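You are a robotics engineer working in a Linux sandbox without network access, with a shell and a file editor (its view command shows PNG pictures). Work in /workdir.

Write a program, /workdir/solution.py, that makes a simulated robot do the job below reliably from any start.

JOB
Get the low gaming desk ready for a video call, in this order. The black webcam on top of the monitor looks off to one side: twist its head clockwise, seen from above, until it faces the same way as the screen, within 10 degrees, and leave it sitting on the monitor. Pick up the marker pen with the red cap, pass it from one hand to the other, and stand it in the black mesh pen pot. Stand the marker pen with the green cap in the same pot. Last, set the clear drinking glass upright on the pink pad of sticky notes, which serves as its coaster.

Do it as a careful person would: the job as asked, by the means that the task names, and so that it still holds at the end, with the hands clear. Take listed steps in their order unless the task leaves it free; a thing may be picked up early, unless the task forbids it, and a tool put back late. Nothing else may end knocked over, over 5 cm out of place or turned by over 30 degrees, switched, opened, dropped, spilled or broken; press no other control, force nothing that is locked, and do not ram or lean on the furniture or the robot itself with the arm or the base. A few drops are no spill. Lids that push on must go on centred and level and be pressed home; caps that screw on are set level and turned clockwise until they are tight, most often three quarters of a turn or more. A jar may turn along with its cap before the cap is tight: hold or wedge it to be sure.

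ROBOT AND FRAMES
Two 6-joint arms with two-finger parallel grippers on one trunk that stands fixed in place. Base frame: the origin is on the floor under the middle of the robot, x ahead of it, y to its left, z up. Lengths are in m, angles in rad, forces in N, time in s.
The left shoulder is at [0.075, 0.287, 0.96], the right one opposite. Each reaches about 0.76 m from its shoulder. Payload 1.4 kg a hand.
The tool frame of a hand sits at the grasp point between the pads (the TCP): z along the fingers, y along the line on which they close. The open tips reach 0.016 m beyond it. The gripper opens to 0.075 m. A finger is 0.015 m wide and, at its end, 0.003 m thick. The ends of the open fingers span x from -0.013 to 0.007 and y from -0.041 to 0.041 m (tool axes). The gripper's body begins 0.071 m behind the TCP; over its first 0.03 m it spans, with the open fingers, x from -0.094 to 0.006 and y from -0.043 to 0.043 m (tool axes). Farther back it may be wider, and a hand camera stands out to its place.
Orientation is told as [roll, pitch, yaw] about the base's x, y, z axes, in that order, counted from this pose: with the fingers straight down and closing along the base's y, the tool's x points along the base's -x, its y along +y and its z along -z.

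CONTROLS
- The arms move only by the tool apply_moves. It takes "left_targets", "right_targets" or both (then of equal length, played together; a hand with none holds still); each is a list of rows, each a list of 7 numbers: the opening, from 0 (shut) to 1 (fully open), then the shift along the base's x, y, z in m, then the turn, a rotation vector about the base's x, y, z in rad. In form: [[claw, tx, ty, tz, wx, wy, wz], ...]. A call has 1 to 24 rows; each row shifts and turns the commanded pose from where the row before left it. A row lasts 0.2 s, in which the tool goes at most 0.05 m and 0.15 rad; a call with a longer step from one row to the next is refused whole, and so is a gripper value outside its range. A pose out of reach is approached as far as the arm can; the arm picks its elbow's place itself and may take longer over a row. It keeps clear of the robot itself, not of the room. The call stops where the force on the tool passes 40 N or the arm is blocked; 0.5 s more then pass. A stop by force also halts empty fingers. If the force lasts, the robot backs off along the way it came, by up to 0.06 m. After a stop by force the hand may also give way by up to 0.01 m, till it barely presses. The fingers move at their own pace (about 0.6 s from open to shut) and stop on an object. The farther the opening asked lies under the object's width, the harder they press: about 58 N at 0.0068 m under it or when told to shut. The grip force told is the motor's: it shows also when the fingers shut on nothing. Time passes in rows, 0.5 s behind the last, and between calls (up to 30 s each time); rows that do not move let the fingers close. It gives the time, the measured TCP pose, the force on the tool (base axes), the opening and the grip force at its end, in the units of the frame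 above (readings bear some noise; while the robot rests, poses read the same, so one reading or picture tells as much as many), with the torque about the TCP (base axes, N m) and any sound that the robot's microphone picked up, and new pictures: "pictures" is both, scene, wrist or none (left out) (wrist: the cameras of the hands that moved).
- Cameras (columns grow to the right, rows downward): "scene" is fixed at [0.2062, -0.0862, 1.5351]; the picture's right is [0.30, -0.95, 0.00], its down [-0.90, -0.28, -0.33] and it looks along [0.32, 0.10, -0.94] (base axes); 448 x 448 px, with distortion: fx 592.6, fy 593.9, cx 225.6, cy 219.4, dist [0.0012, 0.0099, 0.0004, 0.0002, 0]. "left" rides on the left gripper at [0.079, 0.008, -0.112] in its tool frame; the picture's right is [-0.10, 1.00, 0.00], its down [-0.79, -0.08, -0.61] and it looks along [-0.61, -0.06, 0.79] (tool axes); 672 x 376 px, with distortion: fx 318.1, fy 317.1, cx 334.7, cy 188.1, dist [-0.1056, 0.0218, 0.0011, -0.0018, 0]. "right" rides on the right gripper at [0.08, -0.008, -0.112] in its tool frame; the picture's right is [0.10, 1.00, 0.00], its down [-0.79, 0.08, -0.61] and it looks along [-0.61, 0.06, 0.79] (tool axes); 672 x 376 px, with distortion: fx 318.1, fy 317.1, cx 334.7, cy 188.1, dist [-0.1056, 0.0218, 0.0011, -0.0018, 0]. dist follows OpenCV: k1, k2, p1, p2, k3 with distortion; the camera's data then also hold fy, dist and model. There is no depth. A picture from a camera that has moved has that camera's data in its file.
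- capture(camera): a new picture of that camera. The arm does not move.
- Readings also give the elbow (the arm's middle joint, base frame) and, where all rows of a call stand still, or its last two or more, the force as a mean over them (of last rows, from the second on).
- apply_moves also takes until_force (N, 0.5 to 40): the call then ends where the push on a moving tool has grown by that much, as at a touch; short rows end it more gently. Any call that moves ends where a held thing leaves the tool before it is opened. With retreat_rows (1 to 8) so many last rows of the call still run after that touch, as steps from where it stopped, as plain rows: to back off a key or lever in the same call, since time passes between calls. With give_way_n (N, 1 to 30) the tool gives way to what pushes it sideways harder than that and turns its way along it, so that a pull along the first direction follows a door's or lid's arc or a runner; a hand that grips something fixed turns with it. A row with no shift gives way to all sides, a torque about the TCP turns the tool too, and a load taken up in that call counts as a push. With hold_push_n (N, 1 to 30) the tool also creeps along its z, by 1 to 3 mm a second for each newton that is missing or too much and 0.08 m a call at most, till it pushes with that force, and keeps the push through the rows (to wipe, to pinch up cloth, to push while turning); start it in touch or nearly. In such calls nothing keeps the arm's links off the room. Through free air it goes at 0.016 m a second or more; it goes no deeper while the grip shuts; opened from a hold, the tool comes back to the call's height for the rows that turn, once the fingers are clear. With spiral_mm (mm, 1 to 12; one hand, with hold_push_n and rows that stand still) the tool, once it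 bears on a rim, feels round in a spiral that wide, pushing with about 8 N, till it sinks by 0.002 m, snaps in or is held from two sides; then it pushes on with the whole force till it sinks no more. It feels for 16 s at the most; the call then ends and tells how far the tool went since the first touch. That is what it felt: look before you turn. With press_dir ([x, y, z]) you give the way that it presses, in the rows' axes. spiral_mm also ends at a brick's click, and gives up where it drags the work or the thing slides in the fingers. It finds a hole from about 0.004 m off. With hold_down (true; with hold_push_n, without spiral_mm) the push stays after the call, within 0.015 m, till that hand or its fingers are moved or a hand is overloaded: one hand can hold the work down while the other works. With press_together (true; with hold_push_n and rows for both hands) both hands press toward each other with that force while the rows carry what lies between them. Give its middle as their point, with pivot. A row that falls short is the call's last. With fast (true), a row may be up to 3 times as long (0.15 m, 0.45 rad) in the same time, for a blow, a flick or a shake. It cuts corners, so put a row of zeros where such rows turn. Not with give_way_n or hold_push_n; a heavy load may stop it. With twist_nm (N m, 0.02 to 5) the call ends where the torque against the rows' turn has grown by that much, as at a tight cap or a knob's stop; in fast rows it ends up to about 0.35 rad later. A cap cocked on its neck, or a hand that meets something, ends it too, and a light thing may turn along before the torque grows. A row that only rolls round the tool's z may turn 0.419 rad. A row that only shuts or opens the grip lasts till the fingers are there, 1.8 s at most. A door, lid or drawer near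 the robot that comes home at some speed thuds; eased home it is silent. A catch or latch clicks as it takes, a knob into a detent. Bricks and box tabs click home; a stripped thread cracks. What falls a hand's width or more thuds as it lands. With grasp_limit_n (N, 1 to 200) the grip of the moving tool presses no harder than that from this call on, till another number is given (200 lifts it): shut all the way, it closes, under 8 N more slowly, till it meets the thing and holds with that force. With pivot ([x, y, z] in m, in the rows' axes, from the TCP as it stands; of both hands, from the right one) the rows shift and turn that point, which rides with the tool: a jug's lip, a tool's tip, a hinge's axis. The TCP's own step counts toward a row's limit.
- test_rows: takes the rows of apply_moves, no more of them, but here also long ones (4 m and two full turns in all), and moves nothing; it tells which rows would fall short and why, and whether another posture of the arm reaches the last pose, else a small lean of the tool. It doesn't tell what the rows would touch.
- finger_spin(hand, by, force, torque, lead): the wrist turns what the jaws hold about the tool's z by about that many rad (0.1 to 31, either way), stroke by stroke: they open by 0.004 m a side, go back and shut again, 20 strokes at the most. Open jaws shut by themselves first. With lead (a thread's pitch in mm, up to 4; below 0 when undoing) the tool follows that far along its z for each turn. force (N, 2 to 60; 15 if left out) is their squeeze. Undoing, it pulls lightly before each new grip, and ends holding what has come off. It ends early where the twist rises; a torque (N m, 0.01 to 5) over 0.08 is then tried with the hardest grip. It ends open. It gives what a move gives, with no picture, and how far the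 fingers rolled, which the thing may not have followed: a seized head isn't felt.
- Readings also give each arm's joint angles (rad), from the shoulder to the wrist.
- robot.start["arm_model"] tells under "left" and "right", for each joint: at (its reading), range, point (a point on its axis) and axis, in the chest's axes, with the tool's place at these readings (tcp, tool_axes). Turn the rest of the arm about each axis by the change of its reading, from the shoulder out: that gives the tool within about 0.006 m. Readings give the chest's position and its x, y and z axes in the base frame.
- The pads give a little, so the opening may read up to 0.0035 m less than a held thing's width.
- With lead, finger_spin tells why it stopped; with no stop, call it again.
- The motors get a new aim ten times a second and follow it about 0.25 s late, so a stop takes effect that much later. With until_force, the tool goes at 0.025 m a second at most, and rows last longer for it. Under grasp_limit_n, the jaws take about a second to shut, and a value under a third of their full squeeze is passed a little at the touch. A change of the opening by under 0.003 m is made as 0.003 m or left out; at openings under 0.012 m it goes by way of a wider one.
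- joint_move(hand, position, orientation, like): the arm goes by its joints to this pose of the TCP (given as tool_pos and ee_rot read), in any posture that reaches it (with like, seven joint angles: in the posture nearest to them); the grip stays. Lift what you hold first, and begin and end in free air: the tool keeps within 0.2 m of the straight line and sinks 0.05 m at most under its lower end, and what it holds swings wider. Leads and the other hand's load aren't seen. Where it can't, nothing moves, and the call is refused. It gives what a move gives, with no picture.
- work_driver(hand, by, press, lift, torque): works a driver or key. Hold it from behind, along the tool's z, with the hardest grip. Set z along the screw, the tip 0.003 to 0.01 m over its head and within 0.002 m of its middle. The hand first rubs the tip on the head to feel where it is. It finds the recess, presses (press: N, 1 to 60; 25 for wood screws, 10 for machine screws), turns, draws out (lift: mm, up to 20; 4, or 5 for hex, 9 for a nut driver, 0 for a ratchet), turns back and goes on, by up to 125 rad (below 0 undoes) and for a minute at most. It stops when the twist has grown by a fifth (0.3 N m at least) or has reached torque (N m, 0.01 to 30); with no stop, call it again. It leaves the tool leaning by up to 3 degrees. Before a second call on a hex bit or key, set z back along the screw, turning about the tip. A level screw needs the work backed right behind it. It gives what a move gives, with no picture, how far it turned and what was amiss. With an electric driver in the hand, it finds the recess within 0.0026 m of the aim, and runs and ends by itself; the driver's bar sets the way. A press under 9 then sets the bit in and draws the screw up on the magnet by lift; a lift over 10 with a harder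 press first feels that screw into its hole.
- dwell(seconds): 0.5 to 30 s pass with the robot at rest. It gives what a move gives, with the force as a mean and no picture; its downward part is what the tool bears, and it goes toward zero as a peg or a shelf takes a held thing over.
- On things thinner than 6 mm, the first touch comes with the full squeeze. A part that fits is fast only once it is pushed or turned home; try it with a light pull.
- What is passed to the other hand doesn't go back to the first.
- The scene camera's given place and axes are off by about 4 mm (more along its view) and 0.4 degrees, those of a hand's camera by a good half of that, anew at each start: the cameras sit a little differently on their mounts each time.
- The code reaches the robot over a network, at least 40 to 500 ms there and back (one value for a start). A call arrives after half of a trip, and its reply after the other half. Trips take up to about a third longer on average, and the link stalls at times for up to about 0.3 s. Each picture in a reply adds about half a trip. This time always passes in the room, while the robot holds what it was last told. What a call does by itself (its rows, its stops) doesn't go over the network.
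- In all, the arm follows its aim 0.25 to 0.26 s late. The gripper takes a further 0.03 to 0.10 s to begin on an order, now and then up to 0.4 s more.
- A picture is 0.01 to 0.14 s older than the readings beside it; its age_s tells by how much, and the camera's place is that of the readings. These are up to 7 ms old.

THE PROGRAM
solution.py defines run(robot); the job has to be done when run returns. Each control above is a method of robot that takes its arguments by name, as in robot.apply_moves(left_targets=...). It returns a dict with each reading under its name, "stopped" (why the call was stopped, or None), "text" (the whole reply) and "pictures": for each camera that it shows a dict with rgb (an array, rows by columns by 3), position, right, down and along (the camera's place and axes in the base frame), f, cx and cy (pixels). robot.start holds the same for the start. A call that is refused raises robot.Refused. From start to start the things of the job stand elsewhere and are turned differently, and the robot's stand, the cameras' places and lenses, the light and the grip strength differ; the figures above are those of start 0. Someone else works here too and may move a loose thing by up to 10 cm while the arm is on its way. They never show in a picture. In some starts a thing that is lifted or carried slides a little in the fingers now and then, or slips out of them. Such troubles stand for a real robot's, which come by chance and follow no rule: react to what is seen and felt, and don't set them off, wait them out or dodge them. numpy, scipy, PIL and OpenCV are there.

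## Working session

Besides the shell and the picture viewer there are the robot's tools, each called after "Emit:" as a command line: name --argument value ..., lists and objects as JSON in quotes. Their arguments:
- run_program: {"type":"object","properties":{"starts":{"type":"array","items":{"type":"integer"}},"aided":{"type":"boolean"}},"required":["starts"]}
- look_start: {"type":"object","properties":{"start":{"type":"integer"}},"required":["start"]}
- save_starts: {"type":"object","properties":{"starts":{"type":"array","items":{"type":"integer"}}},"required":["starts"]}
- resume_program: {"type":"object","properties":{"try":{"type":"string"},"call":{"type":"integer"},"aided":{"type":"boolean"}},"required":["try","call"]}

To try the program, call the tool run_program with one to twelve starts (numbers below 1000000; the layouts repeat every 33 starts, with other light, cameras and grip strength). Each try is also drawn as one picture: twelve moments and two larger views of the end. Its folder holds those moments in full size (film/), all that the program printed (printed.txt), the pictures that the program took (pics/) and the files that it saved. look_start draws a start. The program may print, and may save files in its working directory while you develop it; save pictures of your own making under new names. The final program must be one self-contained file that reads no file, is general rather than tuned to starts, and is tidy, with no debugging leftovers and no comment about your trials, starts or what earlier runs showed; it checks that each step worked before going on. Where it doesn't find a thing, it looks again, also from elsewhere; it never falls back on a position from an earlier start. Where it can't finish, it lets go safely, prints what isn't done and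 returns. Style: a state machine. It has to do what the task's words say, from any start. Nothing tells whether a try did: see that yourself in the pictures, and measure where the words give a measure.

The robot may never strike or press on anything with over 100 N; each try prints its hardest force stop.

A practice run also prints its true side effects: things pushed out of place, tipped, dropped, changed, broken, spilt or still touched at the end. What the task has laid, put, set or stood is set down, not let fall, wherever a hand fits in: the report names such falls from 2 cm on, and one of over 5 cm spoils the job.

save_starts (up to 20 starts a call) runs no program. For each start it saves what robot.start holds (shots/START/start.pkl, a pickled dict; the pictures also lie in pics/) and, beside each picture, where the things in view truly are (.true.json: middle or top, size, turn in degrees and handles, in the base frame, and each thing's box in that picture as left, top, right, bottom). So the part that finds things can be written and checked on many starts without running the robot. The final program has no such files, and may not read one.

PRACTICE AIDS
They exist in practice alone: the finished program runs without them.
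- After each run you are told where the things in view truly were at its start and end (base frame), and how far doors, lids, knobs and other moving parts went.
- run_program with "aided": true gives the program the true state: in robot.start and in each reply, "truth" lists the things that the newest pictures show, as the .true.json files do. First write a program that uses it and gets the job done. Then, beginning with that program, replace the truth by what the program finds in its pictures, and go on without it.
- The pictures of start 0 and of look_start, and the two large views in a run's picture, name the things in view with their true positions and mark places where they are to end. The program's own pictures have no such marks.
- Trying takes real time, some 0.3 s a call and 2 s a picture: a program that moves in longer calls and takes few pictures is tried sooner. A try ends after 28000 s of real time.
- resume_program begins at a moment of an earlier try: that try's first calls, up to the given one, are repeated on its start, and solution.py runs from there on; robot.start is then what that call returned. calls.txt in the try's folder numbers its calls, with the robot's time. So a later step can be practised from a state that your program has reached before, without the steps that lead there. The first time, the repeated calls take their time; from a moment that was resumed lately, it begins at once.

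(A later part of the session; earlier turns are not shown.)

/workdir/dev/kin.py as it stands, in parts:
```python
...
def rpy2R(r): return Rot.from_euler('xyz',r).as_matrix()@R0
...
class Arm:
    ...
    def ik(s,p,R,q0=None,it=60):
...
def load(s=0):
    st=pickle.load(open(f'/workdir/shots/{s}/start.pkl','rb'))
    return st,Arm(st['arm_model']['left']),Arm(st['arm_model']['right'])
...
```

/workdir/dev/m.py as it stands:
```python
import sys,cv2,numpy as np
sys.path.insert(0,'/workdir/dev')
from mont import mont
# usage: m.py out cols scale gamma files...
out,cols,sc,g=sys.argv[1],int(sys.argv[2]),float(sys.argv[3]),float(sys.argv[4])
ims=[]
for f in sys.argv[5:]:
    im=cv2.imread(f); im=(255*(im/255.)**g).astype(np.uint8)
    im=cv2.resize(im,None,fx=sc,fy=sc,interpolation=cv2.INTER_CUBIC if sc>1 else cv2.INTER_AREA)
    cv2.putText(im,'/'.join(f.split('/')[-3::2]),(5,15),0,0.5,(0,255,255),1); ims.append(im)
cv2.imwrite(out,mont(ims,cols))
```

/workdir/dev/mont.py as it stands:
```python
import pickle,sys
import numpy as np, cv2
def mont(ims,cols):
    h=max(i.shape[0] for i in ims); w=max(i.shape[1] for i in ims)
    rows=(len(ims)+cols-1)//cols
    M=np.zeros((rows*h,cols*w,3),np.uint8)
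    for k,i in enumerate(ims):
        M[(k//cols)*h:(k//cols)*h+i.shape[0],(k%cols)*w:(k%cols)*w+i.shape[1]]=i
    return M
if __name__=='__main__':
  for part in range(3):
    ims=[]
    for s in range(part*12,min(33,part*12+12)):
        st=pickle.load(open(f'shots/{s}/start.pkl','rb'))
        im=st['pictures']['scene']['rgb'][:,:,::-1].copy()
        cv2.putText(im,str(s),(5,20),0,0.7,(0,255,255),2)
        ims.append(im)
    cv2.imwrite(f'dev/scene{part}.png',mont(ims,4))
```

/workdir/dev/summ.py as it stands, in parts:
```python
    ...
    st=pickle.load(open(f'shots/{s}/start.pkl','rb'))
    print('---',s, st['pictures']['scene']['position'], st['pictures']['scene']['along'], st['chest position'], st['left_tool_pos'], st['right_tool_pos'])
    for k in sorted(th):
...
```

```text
up t=59.5 right p=[ 0.2753 -0.2258  0.562 ] err=[ 0.3 -0.8 -1. ] rot=[0.3 0.1 0.1] F=[-1.6, -2.2, -3.3] T=[0.1, -0.09, 0.06] w=0.0449 g=0.1 stop=None
glassR t=61.7 right p=[ 0.2563 -0.0508  0.4968] err=[1.3 4.2 2.8] rot=[0.8 0.2 0.1] F=[0.3, -1.0, 4.4] T=[0.07, 0.06, 0.11] w=0.0449 g=0.0 stop=None
awayR t=64.6 right p=[ 0.2967 -0.2505  0.6978] err=[-3.3 -0.5 -2.2] rot=[-0.5  0.3 -0.3] F=[-1.0, 1.4, -4.5] T=[-0.03, -0.11, -0.07] w=0.0449 g=0.0 stop=None

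start 27: the program ran to its end; ended at 59 s after 39 calls; force stops 0; side effects: none; picture: runs/005_start27/film.png
truly, at the start (base frame, m): webcam head middle [0.563, 0.046, 0.739], turned to 40.0 degrees (shut -60.0, open 60.0); marker pen middle [0.343, 0.04, 0.409], turned -90.0 degrees; pen pot middle [0.352, -0.1, 0.357], turned -90.0 degrees; marker pen middle [0.367, 0.04, 0.409], turned -90.0 degrees; tumbler middle [0.355, 0.04, 0.354], turned -90.0 degrees; sticky notes middle [0.355, -0.195, 0.313], turned -90.0 degrees; webcam middle [0.569, 0.046, 0.695], turned -90.0 degrees
truly, at the end (base frame, m): webcam head middle [0.563, 0.046, 0.739], turned to 40.0 degrees (shut -60.0, open 60.0); marker pen middle [0.343, 0.04, 0.409], turned -90.0 degrees; pen pot middle [0.352, -0.1, 0.357], turned -90.0 degrees; marker pen middle [0.367, 0.04, 0.409], turned -90.0 degrees; tumbler middle [0.355, 0.04, 0.354], turned -90.0 degrees; sticky notes middle [0.355, -0.195, 0.313], turned -90.0 degrees; webcam middle [0.569, 0.046, 0.695], turned -90.0 degrees; headset middle [0.407, 0.253, 0.37], turned -90.0 degrees; monitor screen middle [0.561, -0.011, 0.524], turned to -0.0 degrees (shut -4.0, open 15.0); headset volume wheel middle [0.354, 0.174, 0.336], turned to 120.0 degrees (shut 0.0, open 240.0); control key middle [0.434, 0.141, 0.332], slid to -0.0 (shut 0.0, open 0.004); menu key middle [0.433, 0.118, 0.332], slid to -0.0 (shut 0.0, open 0.004); shift key middle [0.452, 0.132, 0.333], slid to -0.0 (shut 0.0, open 0.004); decimal key middle [0.427, -0.201, 0.332], slid to -0.0 (shut 0.0, open 0.004); keypad enter key middle [0.436, -0.219, 0.333], slid to -0.0 (shut 0.0, open 0.004); keypad zero key middle [0.427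, -0.182, 0.332], slid to -0.0 (shut 0.0, open 0.004)
truly, parts that move: webcam head turns from -60 (shut) to 60 (open) degrees: 40 at the start, 40 to 40 on the way, 40 at the end; monitor screen turns from -4 (shut) to 15 (open) degrees: -0 at the start, -0 to -0 on the way, -0 at the end; function two key slides from 0 (shut) to 4 (open) mm: -0 at the start, -0 to -0 on the way, -0 at the end; function one key slides from 0 (shut) to 4 (open) mm: -0 at the start, -0 to -0 on the way, -0 at the end; function three key slides from 0 (shut) to 4 (open) mm: -0 at the start, -0 to -0 on the way, -0 at the end; three key slides from 0 (shut) to 4 (open) mm: -0 at the start, -0 to -0 on the way, -0 at the end; two key slides from 0 (shut) to 4 (open) mm: -0 at the start, -0 to -0 on the way, -0 at the end; function four key slides from 0 (shut) to 4 (open) mm: -0 at the start, -0 to -0 on the way, -0 at the end
0.02, 0.07, -0.01] w=0.0253 g=0.1 stop=None
step t=33.6 left p=[0.344  0.0524 0.4455] err=[ 3.  -2.6  1.5] rot=[-0.5  0.1 -0.2] F=[1.3, -0.4, -0.1] T=[0.01, 0.1, -0.01] w=0.0253 g=0.1 stop=None
step t=34.5 left p=[0.3402 0.0542 0.4446] err=[ 1.2 -0.8  0.6] rot=[-0.3  0.4 -0.2] F=[1.0, 0.4, -0.4] T=[0.01, 0.06, -0.04] w=0.0253 g=0.0 stop=None
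step t=35.3 left p=[0.337  0.0566 0.444 ] err=[-2.   1.6 -3. ] rot=[-0.1  0.6 -0.2] F=[2.1, -1.5, -5.6] T=[0.02, 0.06, -0.05] w=0.0253 g=0.0 stop=None
step t=36.1 left p=[0.3327 0.0597 0.4436] err=[-6.3  4.7 -6.4] rot=[ 0.3  1.1 -0.2] F=[1.8, -0.4, -4.3] T=[-0.01, 0.03, -0.02] w=0.0253 g=0.0 stop=None
step t=37.0 left p=[0.3334 0.0588 0.4473] err=[-5.6  3.8 -5.7] rot=[ 0.2  1.  -0.2] F=[3.0, -0.5, -7.0] T=[0.03, 0.08, -0.04] w=0.0253 g=0.1 stop=None
step t=37.8 left p=[0.3339 0.0585 0.4509] err=[-5.1  3.5 -5.1] rot=[ 0.2  1.  -0.2] F=[1.9, -0.8, -4.0] T=[-0.04, 0.05, -0.02] w=0.0253 g=0.0 stop=None
glassL t=41.2 left p=[0.3112 0.0801 0.4793] err=[-3.8  2.1 -4.7] rot=[ 0.1  0.5 -0.2] F=[0.3, 1.1, -3.9] T=[-0.01, -0.02, -0.03] w=0.0452 g=0.1 stop=None
awayL t=43.7 left p=[0.3303 0.2006 0.6954] err=[-4.7  0.6 -4.6] rot=[0.4 0.5 0. ] F=[-1.1, -0.9, -2.5] T=[0.03, -0.07, 0.08] w=0.0452 g=0.1 stop=None
midR t=45.8 right p=[ 0.331  -0.2003  0.7026] err=[-1.  -0.3  2.6] rot=[ 0.3  0.1 -0.1] F=[-2.8, -2.2, 3.1] T=[-0.03, 0.05, 0.03] w=0.075 g=0.1 stop=None
pot_far t=47.6 right p=[ 0.3039 -0.1221  0.56  ] err=[1.4961 1.027  2.6492] rot=[0.4 0.4 0.3] F=[0.4, -1.6, 3.4] T=[-0.01, 0.08, 0.07] w=0.0188 g=0.2 stop=None
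pot_near t=48.9 right p=[ 0.3303 -0.1066  0.486 ] err=[3.098  4.9635 3.8246] rot=[ 0.8 -0.4  0.1] F=[-1.5, 0.5, 4.3] T=[0.07, -0.04, -0.03] w=0.0188 g=0.1 stop=None
pad_far t=50.6 right p=[ 0.3499 -0.2345  0.4994] err=[-5.1 -1.5 -3.6] rot=[-0.1  1.   0.5] F=[0.9, -0.3, -3.3] T=[-0.05, 0.04, 0.0] w=0.0448 g=0.1 stop=None
pad_near t=51.9 right p=[ 0.3603 -0.2319  0.4367] err=[5.3 1.1 3.7] rot=[ 0.3 -0.5  0.3] F=[0.2, 0.8, 4.0] T=[0.02, 0.0, -0.04] w=0.0448 g=0.1 stop=None
up t=53.5 right p=[ 0.3228 -0.1762  0.5602] err=[-2.2 -1.2 -2.8] rot=[0.3 0.5 0.2] F=[-0.5, -0.8, -4.5] T=[0.05, -0.06, 0.05] w=0.0448 g=0.1 stop=None
glassR t=55.6 right p=[ 0.3069 -0.0023  0.497 ] err=[1.9 2.7 3. ] rot=[0.5 0.2 0.2] F=[-0.9, -2.9, 5.4] T=[0.07, 0.02, 0.1] w=0.0448 g=0.1 stop=None
awayR t=58.5 right p=[ 0.2994 -0.25    0.6981] err=[-0.6  0.  -1.9] rot=[-0.5  0.1 -0.3] F=[3.6, 2.2, -5.0] T=[-0.02, -0.07, -0.09] w=0.0448 g=0.1 stop=None
```

```bash
cd /workdir; cat > dev/lag.py <<'E'
import sys,glob
from kin import *
np.set_printoptions(precision=1,suppress=True,linewidth=170)
log=pickle.load(open('../runs/005_start4/log.pkl','rb'))
base=set(l.split(':')[0] for l in log[1][1]['text'].split('\n'))
for tag,r in log[1:]:
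    extra=[l for l in r['text'].split('\n') if l.split(':')[0] not in base and 'joints allow' not in l]
    if extra or r['stopped']: print(tag,r['stopped'],extra, [k for k in r if k not in log[1][1]])
for s in (22,):
    log=pickle.load(open(f'../runs/005_start{s}/log.pkl','rb'))
    st=log[0][1]; A={h:Arm(st['arm_model'][h]) for h in('left','right')}
    prev={h:np.array(st[h+'_joint angles']) for h in A}
    for tag,r in log[1:]:
        h,p,R=r['_cmd']; q=np.array(r[h+'_joint angles'])
        qm,_=A[h].ik(np.array(r[h+'_tool_pos']),rpy2R(r[h+'_ee_rot']),q)
        qc,e=A[h].ik(p,R,q)
        i=[0,1,3,4,5,6]
        print(tag.ljust(9),h[0],'lag',((qm-qc)[i]*1000),' move',np.round((q-prev[h])[i]*1000).astype(int)); prev[h]=q
E
cd dev; python3 lag.py
```

```text
mid None ["left hand out of reach, approached as far as the arm can: row 8 (row 8: the arm would meet the robot's body; short by 0.016 m and 0.052 rad)"] ['left hand out of reach, approached as far as the arm can', "left joints allow a turn about the tool's z of"]
overview None ["left hand out of reach, approached as far as the arm can: row 1 (row 1: the arm would meet the robot's body; short by 0.023 m and 0.087 rad)"] ['left hand out of reach, approached as far as the arm can', "left joints allow a turn about the tool's z of"]
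glassL None ["left hand out of reach, approached as far as the arm can: row 7 (row 7: the arm would meet the robot's body; short by 0.003 m and 0.105 rad)", 'the left forearm leant on something, up to 12 N'] ['left hand out of reach, approached as far as the arm can', "left joints allow a turn about the tool's z of", 'the left forearm leant on something, up to 12 N']
awayL None ['the left forearm leant on something, up to 7 N'] ["left joints allow a turn about the tool's z of", 'the left forearm leant on something, up to 7 N']
midR None ["right hand out of reach, approached as far as the arm can: row 6 (row 6: the arm would meet the robot's body; short by 0.027 m and 0.052 rad)"] ['right hand out of reach, approached as far as the arm can']
pot_far None ["right hand out of reach, approached as far as the arm can: row 1 (row 1: the arm would meet the robot's body; short by 0.028 m and 0.035 rad)"] ['right hand out of reach, approached as far as the arm can']
parkR     r lag [  1.6   7.3  -1.4 -13.3   4.3   8.6]  move [-479 -313  318   -7    0 -470]
scene     l lag [ 0.7 11.8 -9.7  5.1  0.8  0.7]  move [-347 -136  482 -329    7 -344]
calR      r lag [ -5.5  -5.3 -12.4  12.5  -3.8  -5.3]  move [ 100   16  300 -924   -9   93]
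parkR     r lag [ 4.9 -8.6 12.  -6.7 -7.4  4.9]  move [ -94   75 -108  646   -3  -94]
web_far   l lag [ -4.9 -16.2  17.7  -3.3 -12.2  -9.4]  move [ 459  454 -363 -459  244  407]
web_near  l lag [ 6.3 -9.9 -1.7 15.3 -5.2  4.7]  move [ -60  249 -156 -184   23  -72]
web_pre   l lag [ 5.6 15.9 -2.1 -5.9  7.9  8.4]  move [-234 -115  316 -368 -594 -932]
web_pre2  l lag [ -4.6 -11.9   6.2   4.7  -2.5  -1.9]  move [ 20 110 -96 -31   6  14]
web_at    l lag [ -3.1 -13.6  12.2   1.4  -4.9  -1.9]  move [  22  122 -110  -18   10   20]
web_out   l lag [ 0.4 12.6 -8.5 -6.   4.2  3.7]  move [ -59 -286  232   70  -28  -49]
mid       l lag [-2.9 -9.8  0.1 -9.6 -8.7  0.1]  move [373 -94 329 199 360 609]
overview  l lag [ -4.4 -17.3  18.7 -12.    6.8  -1.8]  move [  96  651 -597  188  -77  619]
pen_far   l lag [ 1.8 -9.4  0.8  7.2  2.4  5.6]  move [ -251   176   352  -816  -312 -1773]
pen_mid   l lag [ -3.6 -15.   11.4  -7.   -7.1  -7.8]  move [  70  230 -262   -6    8   65]
pen_near  l lag [ -1.6 -15.   16.1 -12.6  -6.2  -5.8]  move [  37   65 -101   21    9   36]
step      l lag [  0.1 -11.    5.4  -5.5  -6.5  -2.6]  move [ -2   5 -17  14   0   0]
step      l lag [  3.3 -11.8   6.6  -7.1  -5.6   0.7]  move [-2  0 -7  7  0  0]
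step      l lag [  3.7 -13.    6.3  -7.1  -5.8   3.4]  move [-2  0 -9  9  0 -1]
step      l lag [  5.3 -10.4   7.4 -11.3  -5.4   5. ]  move [ -1   6 -10   9   0  -2]
step      l lag [ 4.6 -9.9 -0.7 -3.5 -5.5  4.3]  move [3 0 0 0 0 2]
step      l lag [ 2.3 -7.9 -4.8  4.7 -7.7 -1.7]  move [ 2  0  7 -5  0  0]
step      l lag [ 0.5 -6.1 -5.5  8.6 -6.4 -3.3]  move [ 0  0  8 -6  0  0]
step      l lag [-1.4 -5.3  0.8  4.7 -7.5 -4.3]  move [ 2  0 13 -7  0  3]
step      l lag [-2.1 -3.2 -5.2  7.3 -7.8 -4.4]  move [  1   0   5 -10   0   4]
step      l lag [-2.8 -1.6 -5.8  6.5 -8.  -5.2]  move [ 4  0  7 -9  2  1]
step      l lag [-3.1  9.4 -3.2  5.  -8.5 -5. ]  move [ 0  0 15 -2  0  0]
step      l lag [-3.5 16.  -1.2  1.2 -8.3 -5.1]  move [ 0 -6 13  0  0  0]
step      l lag [-2.1 16.3 -2.6  1.9 -8.  -3.7]  move [  1 -12  12  -1   0   2]
step      l lag [-1.7 15.2 -0.2  2.  -9.2 -3.8]  move [  0 -12  14  -4   0   0]
glassL    l lag [ -2.6  15.6  -4.1  -3.5 -10.5  -3.8]  move [ 156 -101  312 -319  710 1608]
awayL     l lag [ 3.3 10.5 13.3 -8.4  2.2  1.3]  move [-459 -880  405  686 -359 -735]
midR      r lag [-4.6 -7.7 -5.2 12.5 -5.1 -0.5]  move [ 446  464   94 -728    2  101]
pot_far   r lag [-3.8 -6.1 -4.5  7.8 -4.4 -5.4]  move [ 288  573  -80 -665   69  183]
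pot_near  r lag [  1.6 -12.2   3.   -6.9   0.8   1.7]  move [ -10  286 -328   28   -1   -7]
pad_far   r lag [ 0.1  9.  -4.7  8.4 -8.7 -6.8]  move [-377  -30  216 -237   33   40]
pad_near  r lag [-0.3 -9.4 -2.2  1.7 -4.3 -4.1]  move [   0  246 -269   -2    2    4]
up        r lag [ -9.   15.4  -8.1  -4.3 -10.9  -9.4]  move [ 234 -483  470   61   92  220]
glassR    r lag [ -6.6 -13.3   1.7  -0.9 -10.6  -7.7]  move [ 480  257 -573  339  196  361]
awayR     r lag [  7.2  10.9   1.4 -10.5   6.4   9.1]  move [-760 -910  770  335 -346 -602]
```

```bash
cd /workdir; ls runs/005_start2/pics | grep png | tr '\n' ' '; f=""; for s in 2 5 22 27; do for n in 006_left 009_left 015_left; do f="$f runs/005_start$s/pics/$n.png"; done; done; python3 dev/m.py dev/a.png 3 0.9 1 $f;  f=""; for s in 2 5 22 27; do for n in 030_left 034_right 036_right; do f="$f runs/005_start$s/pics/$n.png"; done; done; python3 dev/m.py dev/b.png 3 0.9 1 $f
```

```text
000_left.png 000_right.png 000_scene.png 002_scene.png 003_right.png 005_left.png 007_left.png 008_left.png 009_left.png 010_left.png 014_left.png 016_left.png 017_left.png 018_left.png 036_left.png 040_right.png 041_right.png 043_right.png 044_right.png 046_right.png [ WARN:0@0.008] global loadsave.cpp:275 findDecoder imread_('runs/005_start2/pics/006_left.png'): can't open/read file: check file path/integrity
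Traceback (most recent call last):
  File "/workdir/dev/m.py", line 8, in <module>
    im=cv2.imread(f); im=(255*(im/255.)**g).astype(np.uint8)
                               ~~^~~~~
TypeError: unsupported operand type(s) for /: 'NoneType' and 'float'
[ WARN:0@0.007] global loadsave.cpp:275 findDecoder imread_('runs/005_start2/pics/030_left.png'): can't open/read file: check file path/integrity
Traceback (most recent call last):
  File "/workdir/dev/m.py", line 8, in <module>
    im=cv2.imread(f); im=(255*(im/255.)**g).astype(np.uint8)
                               ~~^~~~~
TypeError: unsupported operand type(s) for /: 'NoneType' and 'float'
```

View /workdir/dev/a.png

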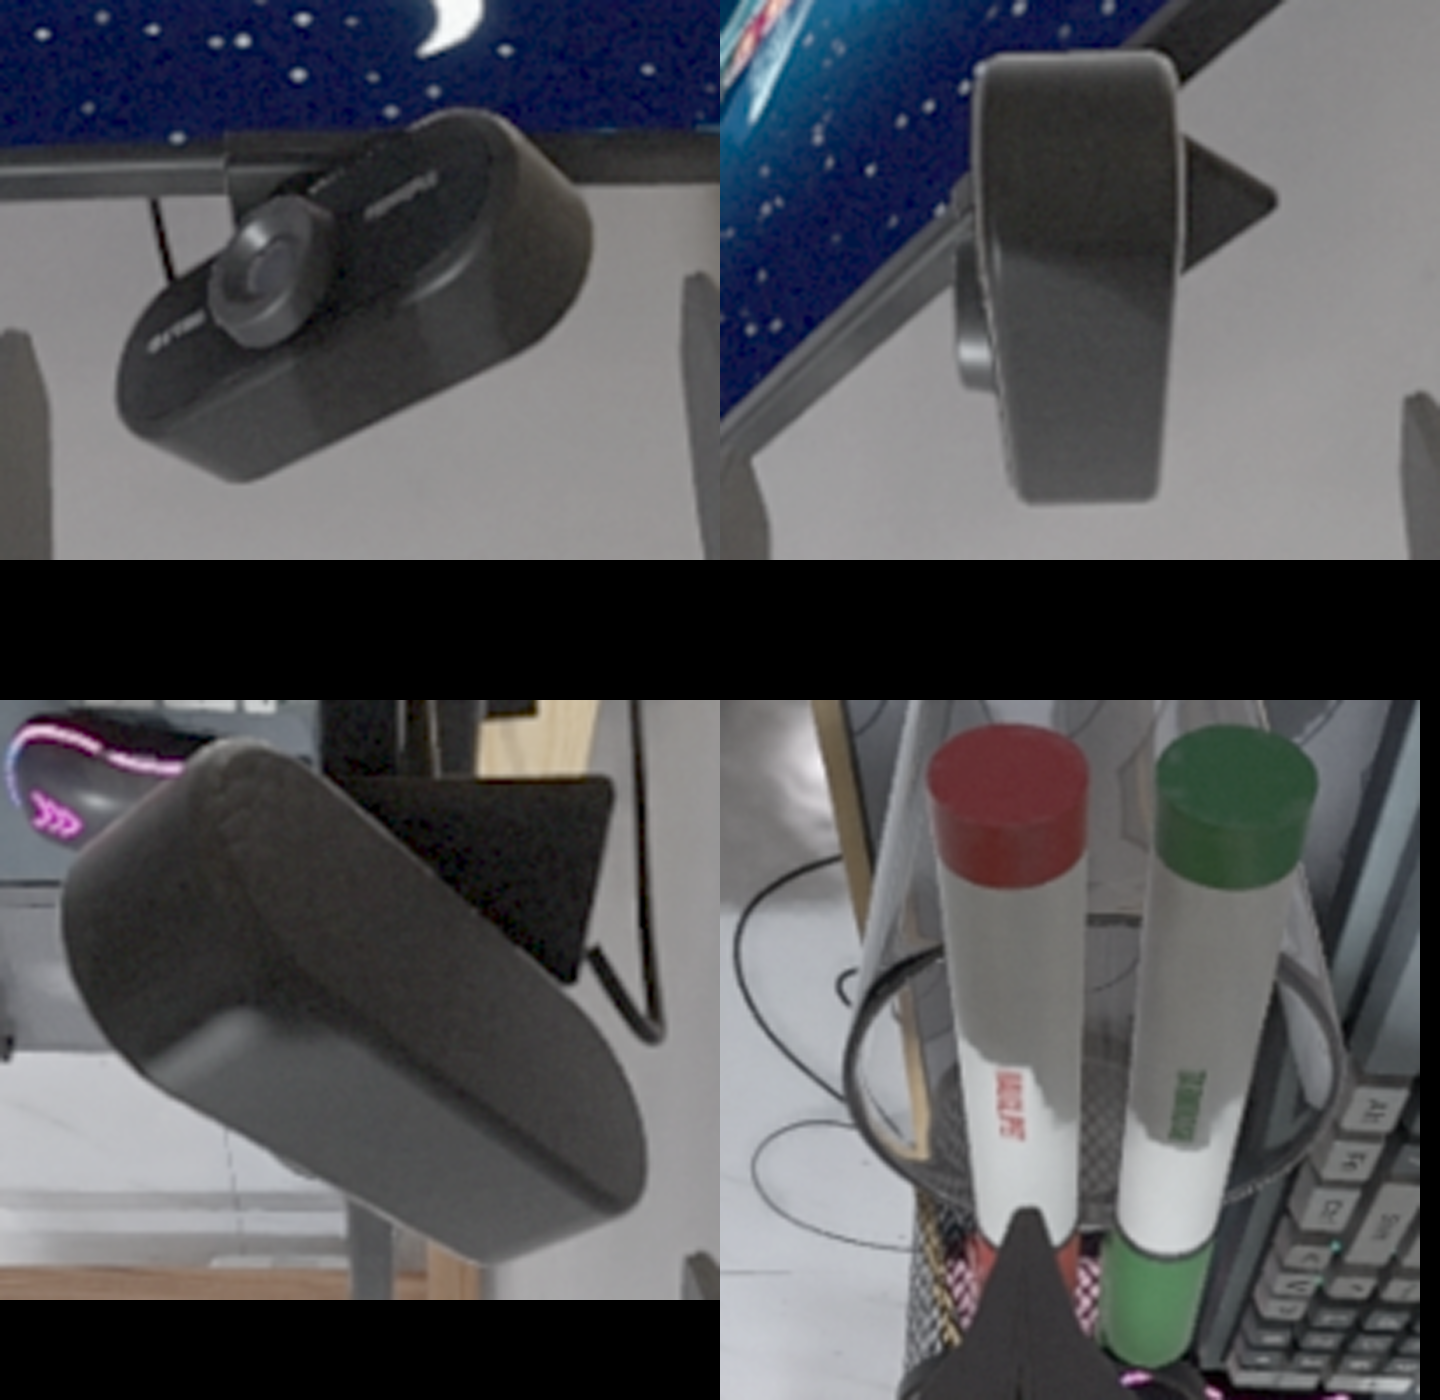

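View /workdir/dev/b.png

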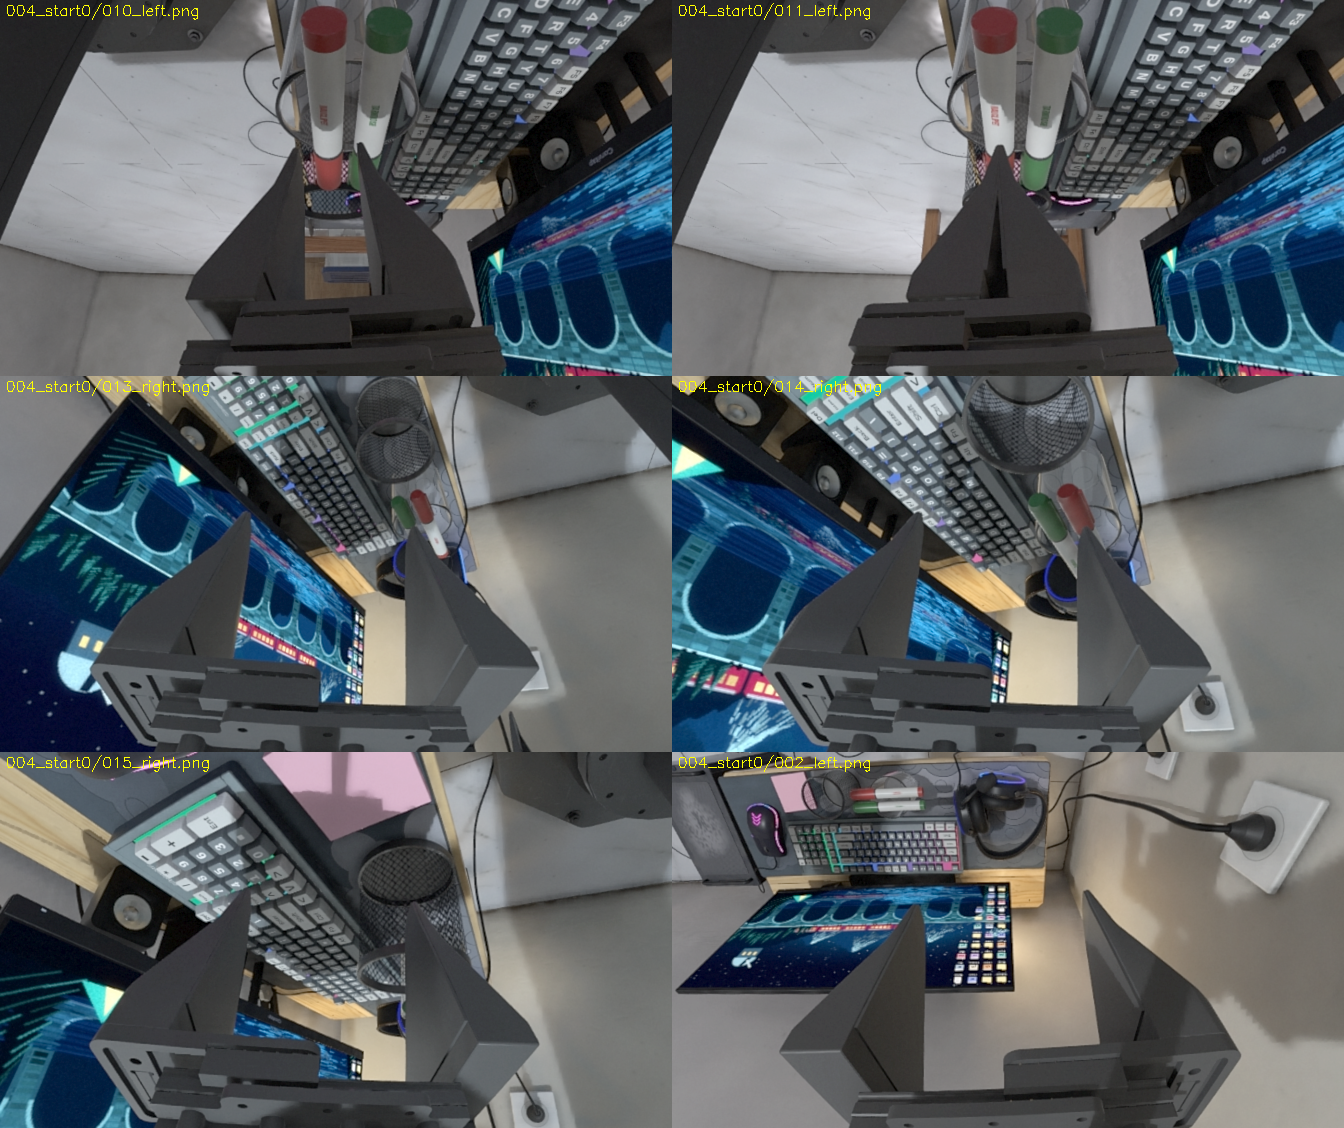

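```bash
cd /workdir; cat > dev/v.py <<'E'
import sys,cv2,numpy as np,pickle,glob
sys.path.insert(0,'/workdir/dev')
from mont import mont
def pics(pattern,tags):
    for d in sorted(sum([glob.glob('/workdir/runs/'+p) for p in pattern.split(',')],[])):
        log=pickle.load(open(d+'/log.pkl','rb'))
        for tag,r in log:
            if tag in tags or any(t.endswith('*') and tag.startswith(t[:-1]) for t in tags):
                for c,p in r.get('pictures',{}).items():
                    yield d.split('/')[-1],tag,c,p,r,log
if __name__=='__main__':
    out,cols,sc,g,pattern,tags=sys.argv[1],int(sys.argv[2]),float(sys.argv[3]),float(sys.argv[4]),sys.argv[5],sys.argv[6].split(',')
    crop=[int(v) for v in sys.argv[7].split(',')] if len(sys.argv)>7 else None
    ims=[]
    for d,tag,c,p,r,_ in pics(pattern,tags):
        im=p['rgb'][:,:,::-1]
        if crop: im=im[crop[1]:crop[3],crop[0]:crop[2]]
        im=(255*(im/255.)**g).astype(np.uint8)
        im=cv2.resize(im,None,fx=sc,fy=sc,interpolation=cv2.INTER_CUBIC if sc>1 else cv2.INTER_AREA)
        cv2.putText(im,d[4:]+' '+tag,(5,15),0,0.45,(0,255,255),1); ims.append(im)
    cv2.imwrite(out,mont(ims,cols))
E
python3 dev/v.py dev/a.png 6 0.85 1 '005_start2,005_start5,005_start22,005_start27' web_near,web_pre,pen_mid,glassL,pot_near,pad_far 160,0,510,260
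```

```text
(no output)
```

View /workdir/dev/a.png

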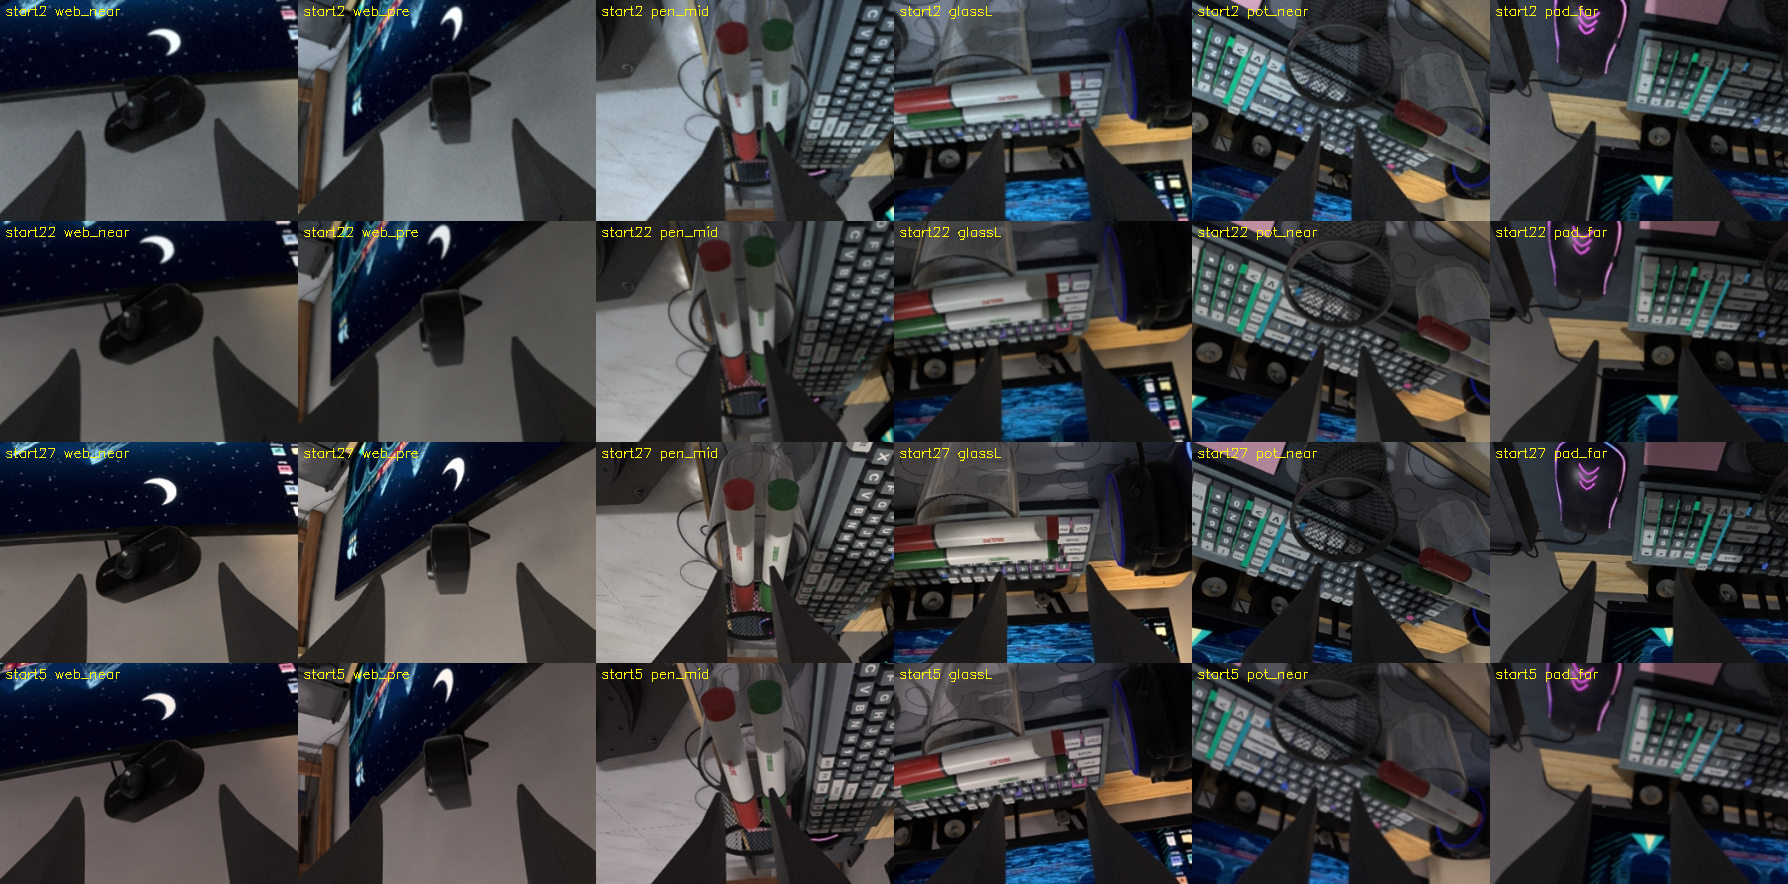

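```bash
cd /workdir/dev; cat > ba.py <<'E'
import sys,glob,cv2,pickle,numpy as np,time
from kin import *
from scipy.sparse import lil_matrix,csr_matrix
from scipy.sparse.linalg import spsolve
import scipy.sparse as sp
np.set_printoptions(precision=1,suppress=True,linewidth=170)
def cam(p):
    R=np.array([p['right'],p['down'],p['along']]).T; U,_,V=np.linalg.svd(R)
    return U@V,np.array(p['position'])
def dproj(p,c):
    x=c[:,0]/c[:,2]; y=c[:,1]/c[:,2]; k1,k2,p1,p2,k3=p['dist']; r=x*x+y*y; f=1+k1*r+k2*r*r
    return np.c_[p['f']*(x*f+2*p1*x*y+p2*(r+2*x*x))+p['cx'],p['fy']*(y*f+p1*(r+2*y*y)+2*p2*x*y)+p['cy']]
def undist(p,uv):
    K=np.array([[p['f'],0,p['cx']],[0,p['fy'],p['cy']],[0,0,1]])
    return cv2.undistortPointsIter(uv[:,None].astype(float),K,np.array(p['dist']),None,None,(3,30,1e-6))[:,0]
PL={'desk':(np.array([0.04,-0.3,-0.018]),np.array([1,0,0.05]),np.array([0,1.,0]),0.17,0.47,0.0008),
    'mon':(np.array([0.2,-0.32,0.06]),np.array([0.,0,1]),np.array([0,1.,0]),0.32,0.54,0.001)}
sift=cv2.SIFT_create(600)
def feats(p,G,name):
    o,a,b,la,lb,res=PL[name]; R,t=cam(p)
    A,B=np.meshgrid(np.arange(0,la,res),np.arange(0,lb,res),indexing='ij')
    X=G+o+A[...,None]*a+B[...,None]*b; c=(X.reshape(-1,3)-t)@R
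    ok=(c[:,2]>0.03)&(np.abs(c[:,0])<1.3*c[:,2])&(np.abs(c[:,1])<0.8*c[:,2]); c[~ok]=[0,0,1]
    uv=dproj(p,c); uv[~ok]=-50; uv=uv.reshape(*A.shape,2).astype(np.float32)
    g=cv2.cvtColor(p['rgb'],cv2.COLOR_RGB2GRAY); g=(255*(g/255.)**0.7).astype(np.uint8)
    im=cv2.remap(g,uv[...,0],uv[...,1],cv2.INTER_CUBIC)
    m=((uv[...,0]>4)&(uv[...,0]<668)&(uv[...,1]>4)&(uv[...,1]<372)).astype(np.uint8)
    k,d=sift.detectAndCompute(im,m)
    if d is None or len(k)<10: return None
    xy=np.array([q.pt for q in k],np.float32)
    u=cv2.remap(uv,xy[None,:,0],xy[None,:,1],cv2.INTER_LINEAR)[0]
    return xy,d,undist(p,u),o+xy[:,1:2]*res*a+xy[:,0:1]*res*b
if __name__=='__main__':
    V=[]
    for d in sorted(glob.glob('../runs/005_*')):
        log=pickle.load(open(d+'/log.pkl','rb'))
        G=np.array([t for _,r in log for t in r.get('truth',[]) if t['name']=='tumbler'][0]['centre'])
        for tag,r in log:
            for c,p in r.get('pictures',{}).items():
                if c=='scene': continue
                R,t=cam(p)
                V.append(dict(run=d[12:],tag=tag,h=c,R=R,t=t-G,tcp=np.array(r[c+'_tool_pos'])-G,Rt=rpy2R(r[c+'_ee_rot']),q=r[c+'_joint angles'],F={n:feats(p,G,n) for n in PL},arm=log[0][1]['arm_model'][c]))
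    print(len(V)); bf=cv2.BFMatcher()
    obs=[];pts=[]
    for n in PL:
        idx=[i for i,v in enumerate(V) if v['F'][n]]
        refs=[i for i in idx if V[i]['run'] in('start27','start22')]
        for i in refs:
            xy,d,un,X=V[i]['F'][n]; tr={}
            for j in idx:
                if j==i: continue
                xy2,d2,un2,_=V[j]['F'][n]
                m=[a for a,b in bf.knnMatch(d,d2,k=2) if a.distance<0.75*b.distance and np.linalg.norm(xy[a.queryIdx]-xy2[a.trainIdx])<110]
                if len(m)<15: continue
                H,inl=cv2.findHomography(xy[[a.queryIdx for a in m]],xy2[[a.trainIdx for a in m]],cv2.RANSAC,2.0)
                if H is None or inl.sum()<15: continue
                for a,o in zip(m,inl[:,0]):
                    if o: tr.setdefault(a.queryIdx,[]).append((j,un2[a.trainIdx]))
            ks=sorted(tr,key=lambda k:-len(tr[k]))[:150]
            for k in ks:
                if len(tr[k])<4: continue
                pts.append(X[k]); obs.append((i,len(pts)-1,*un[k])); obs+=[(j,len(pts)-1,*u) for j,u in tr[k]]
    obs=np.array(obs); pts=np.array(pts); ci=obs[:,0].astype(int); pi=obs[:,1].astype(int); print(len(pts),len(obs))
    N=len(V); R=np.array([v['R'] for v in V]); tcp=np.array([v['tcp'] for v in V]); lever=np.array([v['t']-v['tcp'] for v in V])
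    E=np.array([np.eye(3)]*N); dp=np.zeros((N,3)); P0=pts.copy()
    def sk(v):
        S=np.zeros((len(v),3,3)); S[:,0,1]=-v[:,2];S[:,0,2]=v[:,1];S[:,1,0]=v[:,2];S[:,1,2]=-v[:,0];S[:,2,0]=-v[:,1];S[:,2,1]=v[:,0]; return S
    for it in range(30):
        Rc=(E@R)[ci]; d=pts[pi]-(tcp+dp)[ci]
        c=np.einsum('nji,nj->ni',Rc,d-np.einsum('nij,nj->ni',E,lever)[ci])
        r=(c[:,:2]/c[:,2:]-obs[:,2:])*318; e=np.linalg.norm(r,axis=1); s=max(0.7,30*0.7**it); w=1/np.sqrt(1+(e/s)**2)/max(s,1.5)
        Jp=np.zeros((len(c),2,3)); Jp[:,0,0]=Jp[:,1,1]=1/c[:,2]; Jp[:,:,2]=-c[:,:2]/c[:,2:]**2; Jp*=318*w[:,None,None]
        JX=Jp@Rc.transpose(0,2,1); J=np.concatenate([JX@sk(d),-JX,JX],2)
        col=np.concatenate([ci[:,None]*6+np.arange(6),N*6+pi[:,None]*3+np.arange(3)],1)
        A=csr_matrix((J.ravel(),(np.repeat(np.arange(2*len(c)),9),np.repeat(col[:,None],2,1).ravel())),shape=(2*len(c),N*6+len(pts)*3))
        x0=np.r_[np.c_[Rot.from_matrix(E).as_rotvec(),dp].ravel(),(pts-P0).ravel()]
        pw=np.r_[np.tile([1/0.1]*3+[1/0.005]*3,N),np.full(len(pts)*3,1/0.2)]**2
        H=(A.T@A+sp.diags(pw)).tocsr(); g=A.T@(r*w[:,None]).ravel()+pw*x0
        n=N*6; Hpp=H[n:,n:].tobsr((3,3)); Hpp.data=np.linalg.inv(Hpp.data); B=H[:n,n:]; S=(H[:n,:n]-B@Hpp@B.T).toarray()
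        dc=-np.linalg.solve(S,g[:n]-B@(Hpp@g[n:])); dx=-(Hpp@(g[n:]+B.T@dc))
        dc=dc.reshape(N,6); E=Rot.from_rotvec(dc[:,:3]).as_matrix()@E; dp+=dc[:,3:]; pts+=dx.reshape(-1,3)
    print('median px',np.median(e))
    for i,v in enumerate(V):
        v['n']=int(((ci==i)&(e<1.5)).sum()); v['E']=Rot.from_matrix(E[i]).as_rotvec(); v['dp']=dp[i]; del v['F']
    pickle.dump(V,open('ba.pkl','wb'))
    for v in V:
        if v['run'] in('start2','start5','start22'): print(v['run'],v['h'][0],v['tag'].ljust(9),v['n'],np.degrees(v['E']),v['dp']*1000)
E
time python3 ba.py
```

```text
144
6844 98618
median px 0.20178656659832045
start2 r start     494 [ 0.  -1.6  1.6] [-1.2  1.8 -0.8]
start2 l start     174 [0.1 1.4 0.8] [-1.4 -0.   4.1]
start2 r calR      761 [-1.2 -1.   0.9] [-5.6 -0.9  3.9]
start2 l web_far   735 [-0.   1.9  0.3] [-3.8  2.4  0.3]
start2 l web_near  390 [-0.1  2.1 -0.1] [-5.4  0.1 -1.4]
start2 l web_pre   189 [-0.3  1.9 -0.1] [-4.3  2.3 -0.2]
start2 l web_pre2  139 [-0.2  1.9  0.1] [-3.4  5.3 -0.2]
start2 l web_at    160 [-0.1  2.   0.1] [-3.8  5.3 -0.8]
start2 l overview  236 [0.4 1.1 0.8] [1.8 4.8 3.2]
start2 l pen_far   1540 [-0.1  1.8  0.3] [0.8 3.3 2.4]
start2 l pen_mid   1204 [0.  1.7 0.6] [1.5 6.7 2.3]
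start2 l pen_near  914 [0.1 1.7 0.5] [1.8 7.1 2.2]
start2 l glassL    832 [ 0.1  1.6 -0. ] [-1.4  4.9 -0.1]
start2 r pot_far   1386 [-0.3 -1.5  1.3] [-3.  -1.8  3.8]
start2 r pot_near  1242 [-0.3 -1.6  1.5] [-3.8 -0.4  4.5]
start2 r pad_far   1099 [-0.8 -1.2  1.4] [-4.1 -0.   4.9]
start2 r pad_near  1013 [-0.7 -1.2  1.4] [-3.   0.2  5.9]
start2 r glassR    959 [-0.5 -1.3  1.2] [-2.2 -2.3  2.8]
start22 r start     885 [ 0.3 -0.4 -2.2] [ 1.  -2.5 -1.6]
start22 l start     311 [ 3.4 -1.6  0.4] [ 4.8  2.1 -0.6]
start22 r calR      210 [ 1.3 -0.4 -1.8] [-1.1 -3.2  1.6]
start22 l web_far   655 [ 2.7 -1.4  1.2] [3.6 2.9 1.2]
start22 l web_near  266 [ 2.6 -1.   1.1] [ 0.8 -0.1  1.4]
start22 l web_pre   167 [2.5 0.3 1.8] [-0.5 -2.3 -0.6]
start22 l web_pre2  95 [2.5 0.2 2.2] [0.1 0.7 0.6]
start22 l web_at    92 [2.6 0.2 2.3] [0.8 0.5 0.7]
start22 l overview  169 [ 3.3 -2.8  0.2] [ 9.   6.5 -1.7]
start22 l pen_far   1441 [ 3.3 -0.8  0.8] [4.5 0.9 2.5]
start22 l pen_mid   1266 [ 3.2 -1.   1.2] [6.6 3.  2.1]
start22 l pen_near  1055 [ 3.2 -1.1  1.1] [6.7 2.9 1.9]
start22 l glassL    684 [ 2.5 -2.2  1.4] [8.8 8.  4.9]
start22 r pot_far   1512 [ 0.8 -0.1 -1.8] [ 0.1 -2.   2. ]
start22 r pot_near  1325 [ 0.9 -0.1 -1.8] [ 0.1 -1.   2.2]
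start22 r pad_far   1393 [ 0.9 -0.5 -1.7] [ 1.1 -1.1  2.7]
start22 r pad_near  1131 [ 1.1 -0.4 -1.7] [ 1.7 -1.2  3.1]
start22 r glassR    1394 [ 1.3  0.1 -1.8] [ 2.  -3.6  1.8]
start5 r start     328 [ 1.6 -2.6  4.2] [-1.4  6.7 -1.3]
start5 l start     682 [-0.   1.5 -3.6] [ 0.6 -1.2 -2.6]
start5 r calR      163 [-2.  -2.9  3.4] [-0.4  0.8  4.4]
start5 l web_far   549 [ 2.3  2.  -3.9] [ 1.2  3.3 -6. ]
start5 l web_near  657 [ 2.4  2.  -4. ] [ 0.7  1.3 -6.1]
start5 l web_pre   314 [ 1.8  0.1 -3.5] [ 1.3 -3.2 -4.7]
start5 l web_pre2  223 [ 2.1  0.1 -3.2] [ 1.7 -1.2 -3.6]
start5 l web_at    223 [ 2.   0.1 -3.2] [ 2.3  0.  -5. ]
start5 l overview  684 [ 0.8  1.  -3.5] [ 4.7  7.3 -4. ]
start5 l pen_far   1701 [ 0.6 -0.  -3.7] [ 3.6 -1.2 -2.8]
start5 l pen_mid   1112 [ 0.8 -0.1 -3.4] [ 5.  2. -3.]
start5 l pen_near  939 [ 0.9 -0.1 -3.4] [ 5.5  2.8 -3.4]
start5 l glassL    847 [ 2.8  1.5 -3.8] [ 5.9  7.6 -5. ]
start5 r pot_far   1106 [ 0.7 -2.7  3.9] [-2.6  6.8  3. ]
start5 r pot_near  775 [ 0.5 -3.   4. ] [-3.6  7.5  3.3]
start5 r pad_far   658 [-0.6 -2.8  3.8] [-1.4  4.7  4.3]
start5 r pad_near  456 [-0.6 -2.9  3.9] [-1.1  5.7  5. ]
start5 r glassR    564 [ 0.1 -2.1  3.5] [-3.8  6.9  2.9]
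real	0m44.861s
user	1m3.399s
sys	0m2.775s
```

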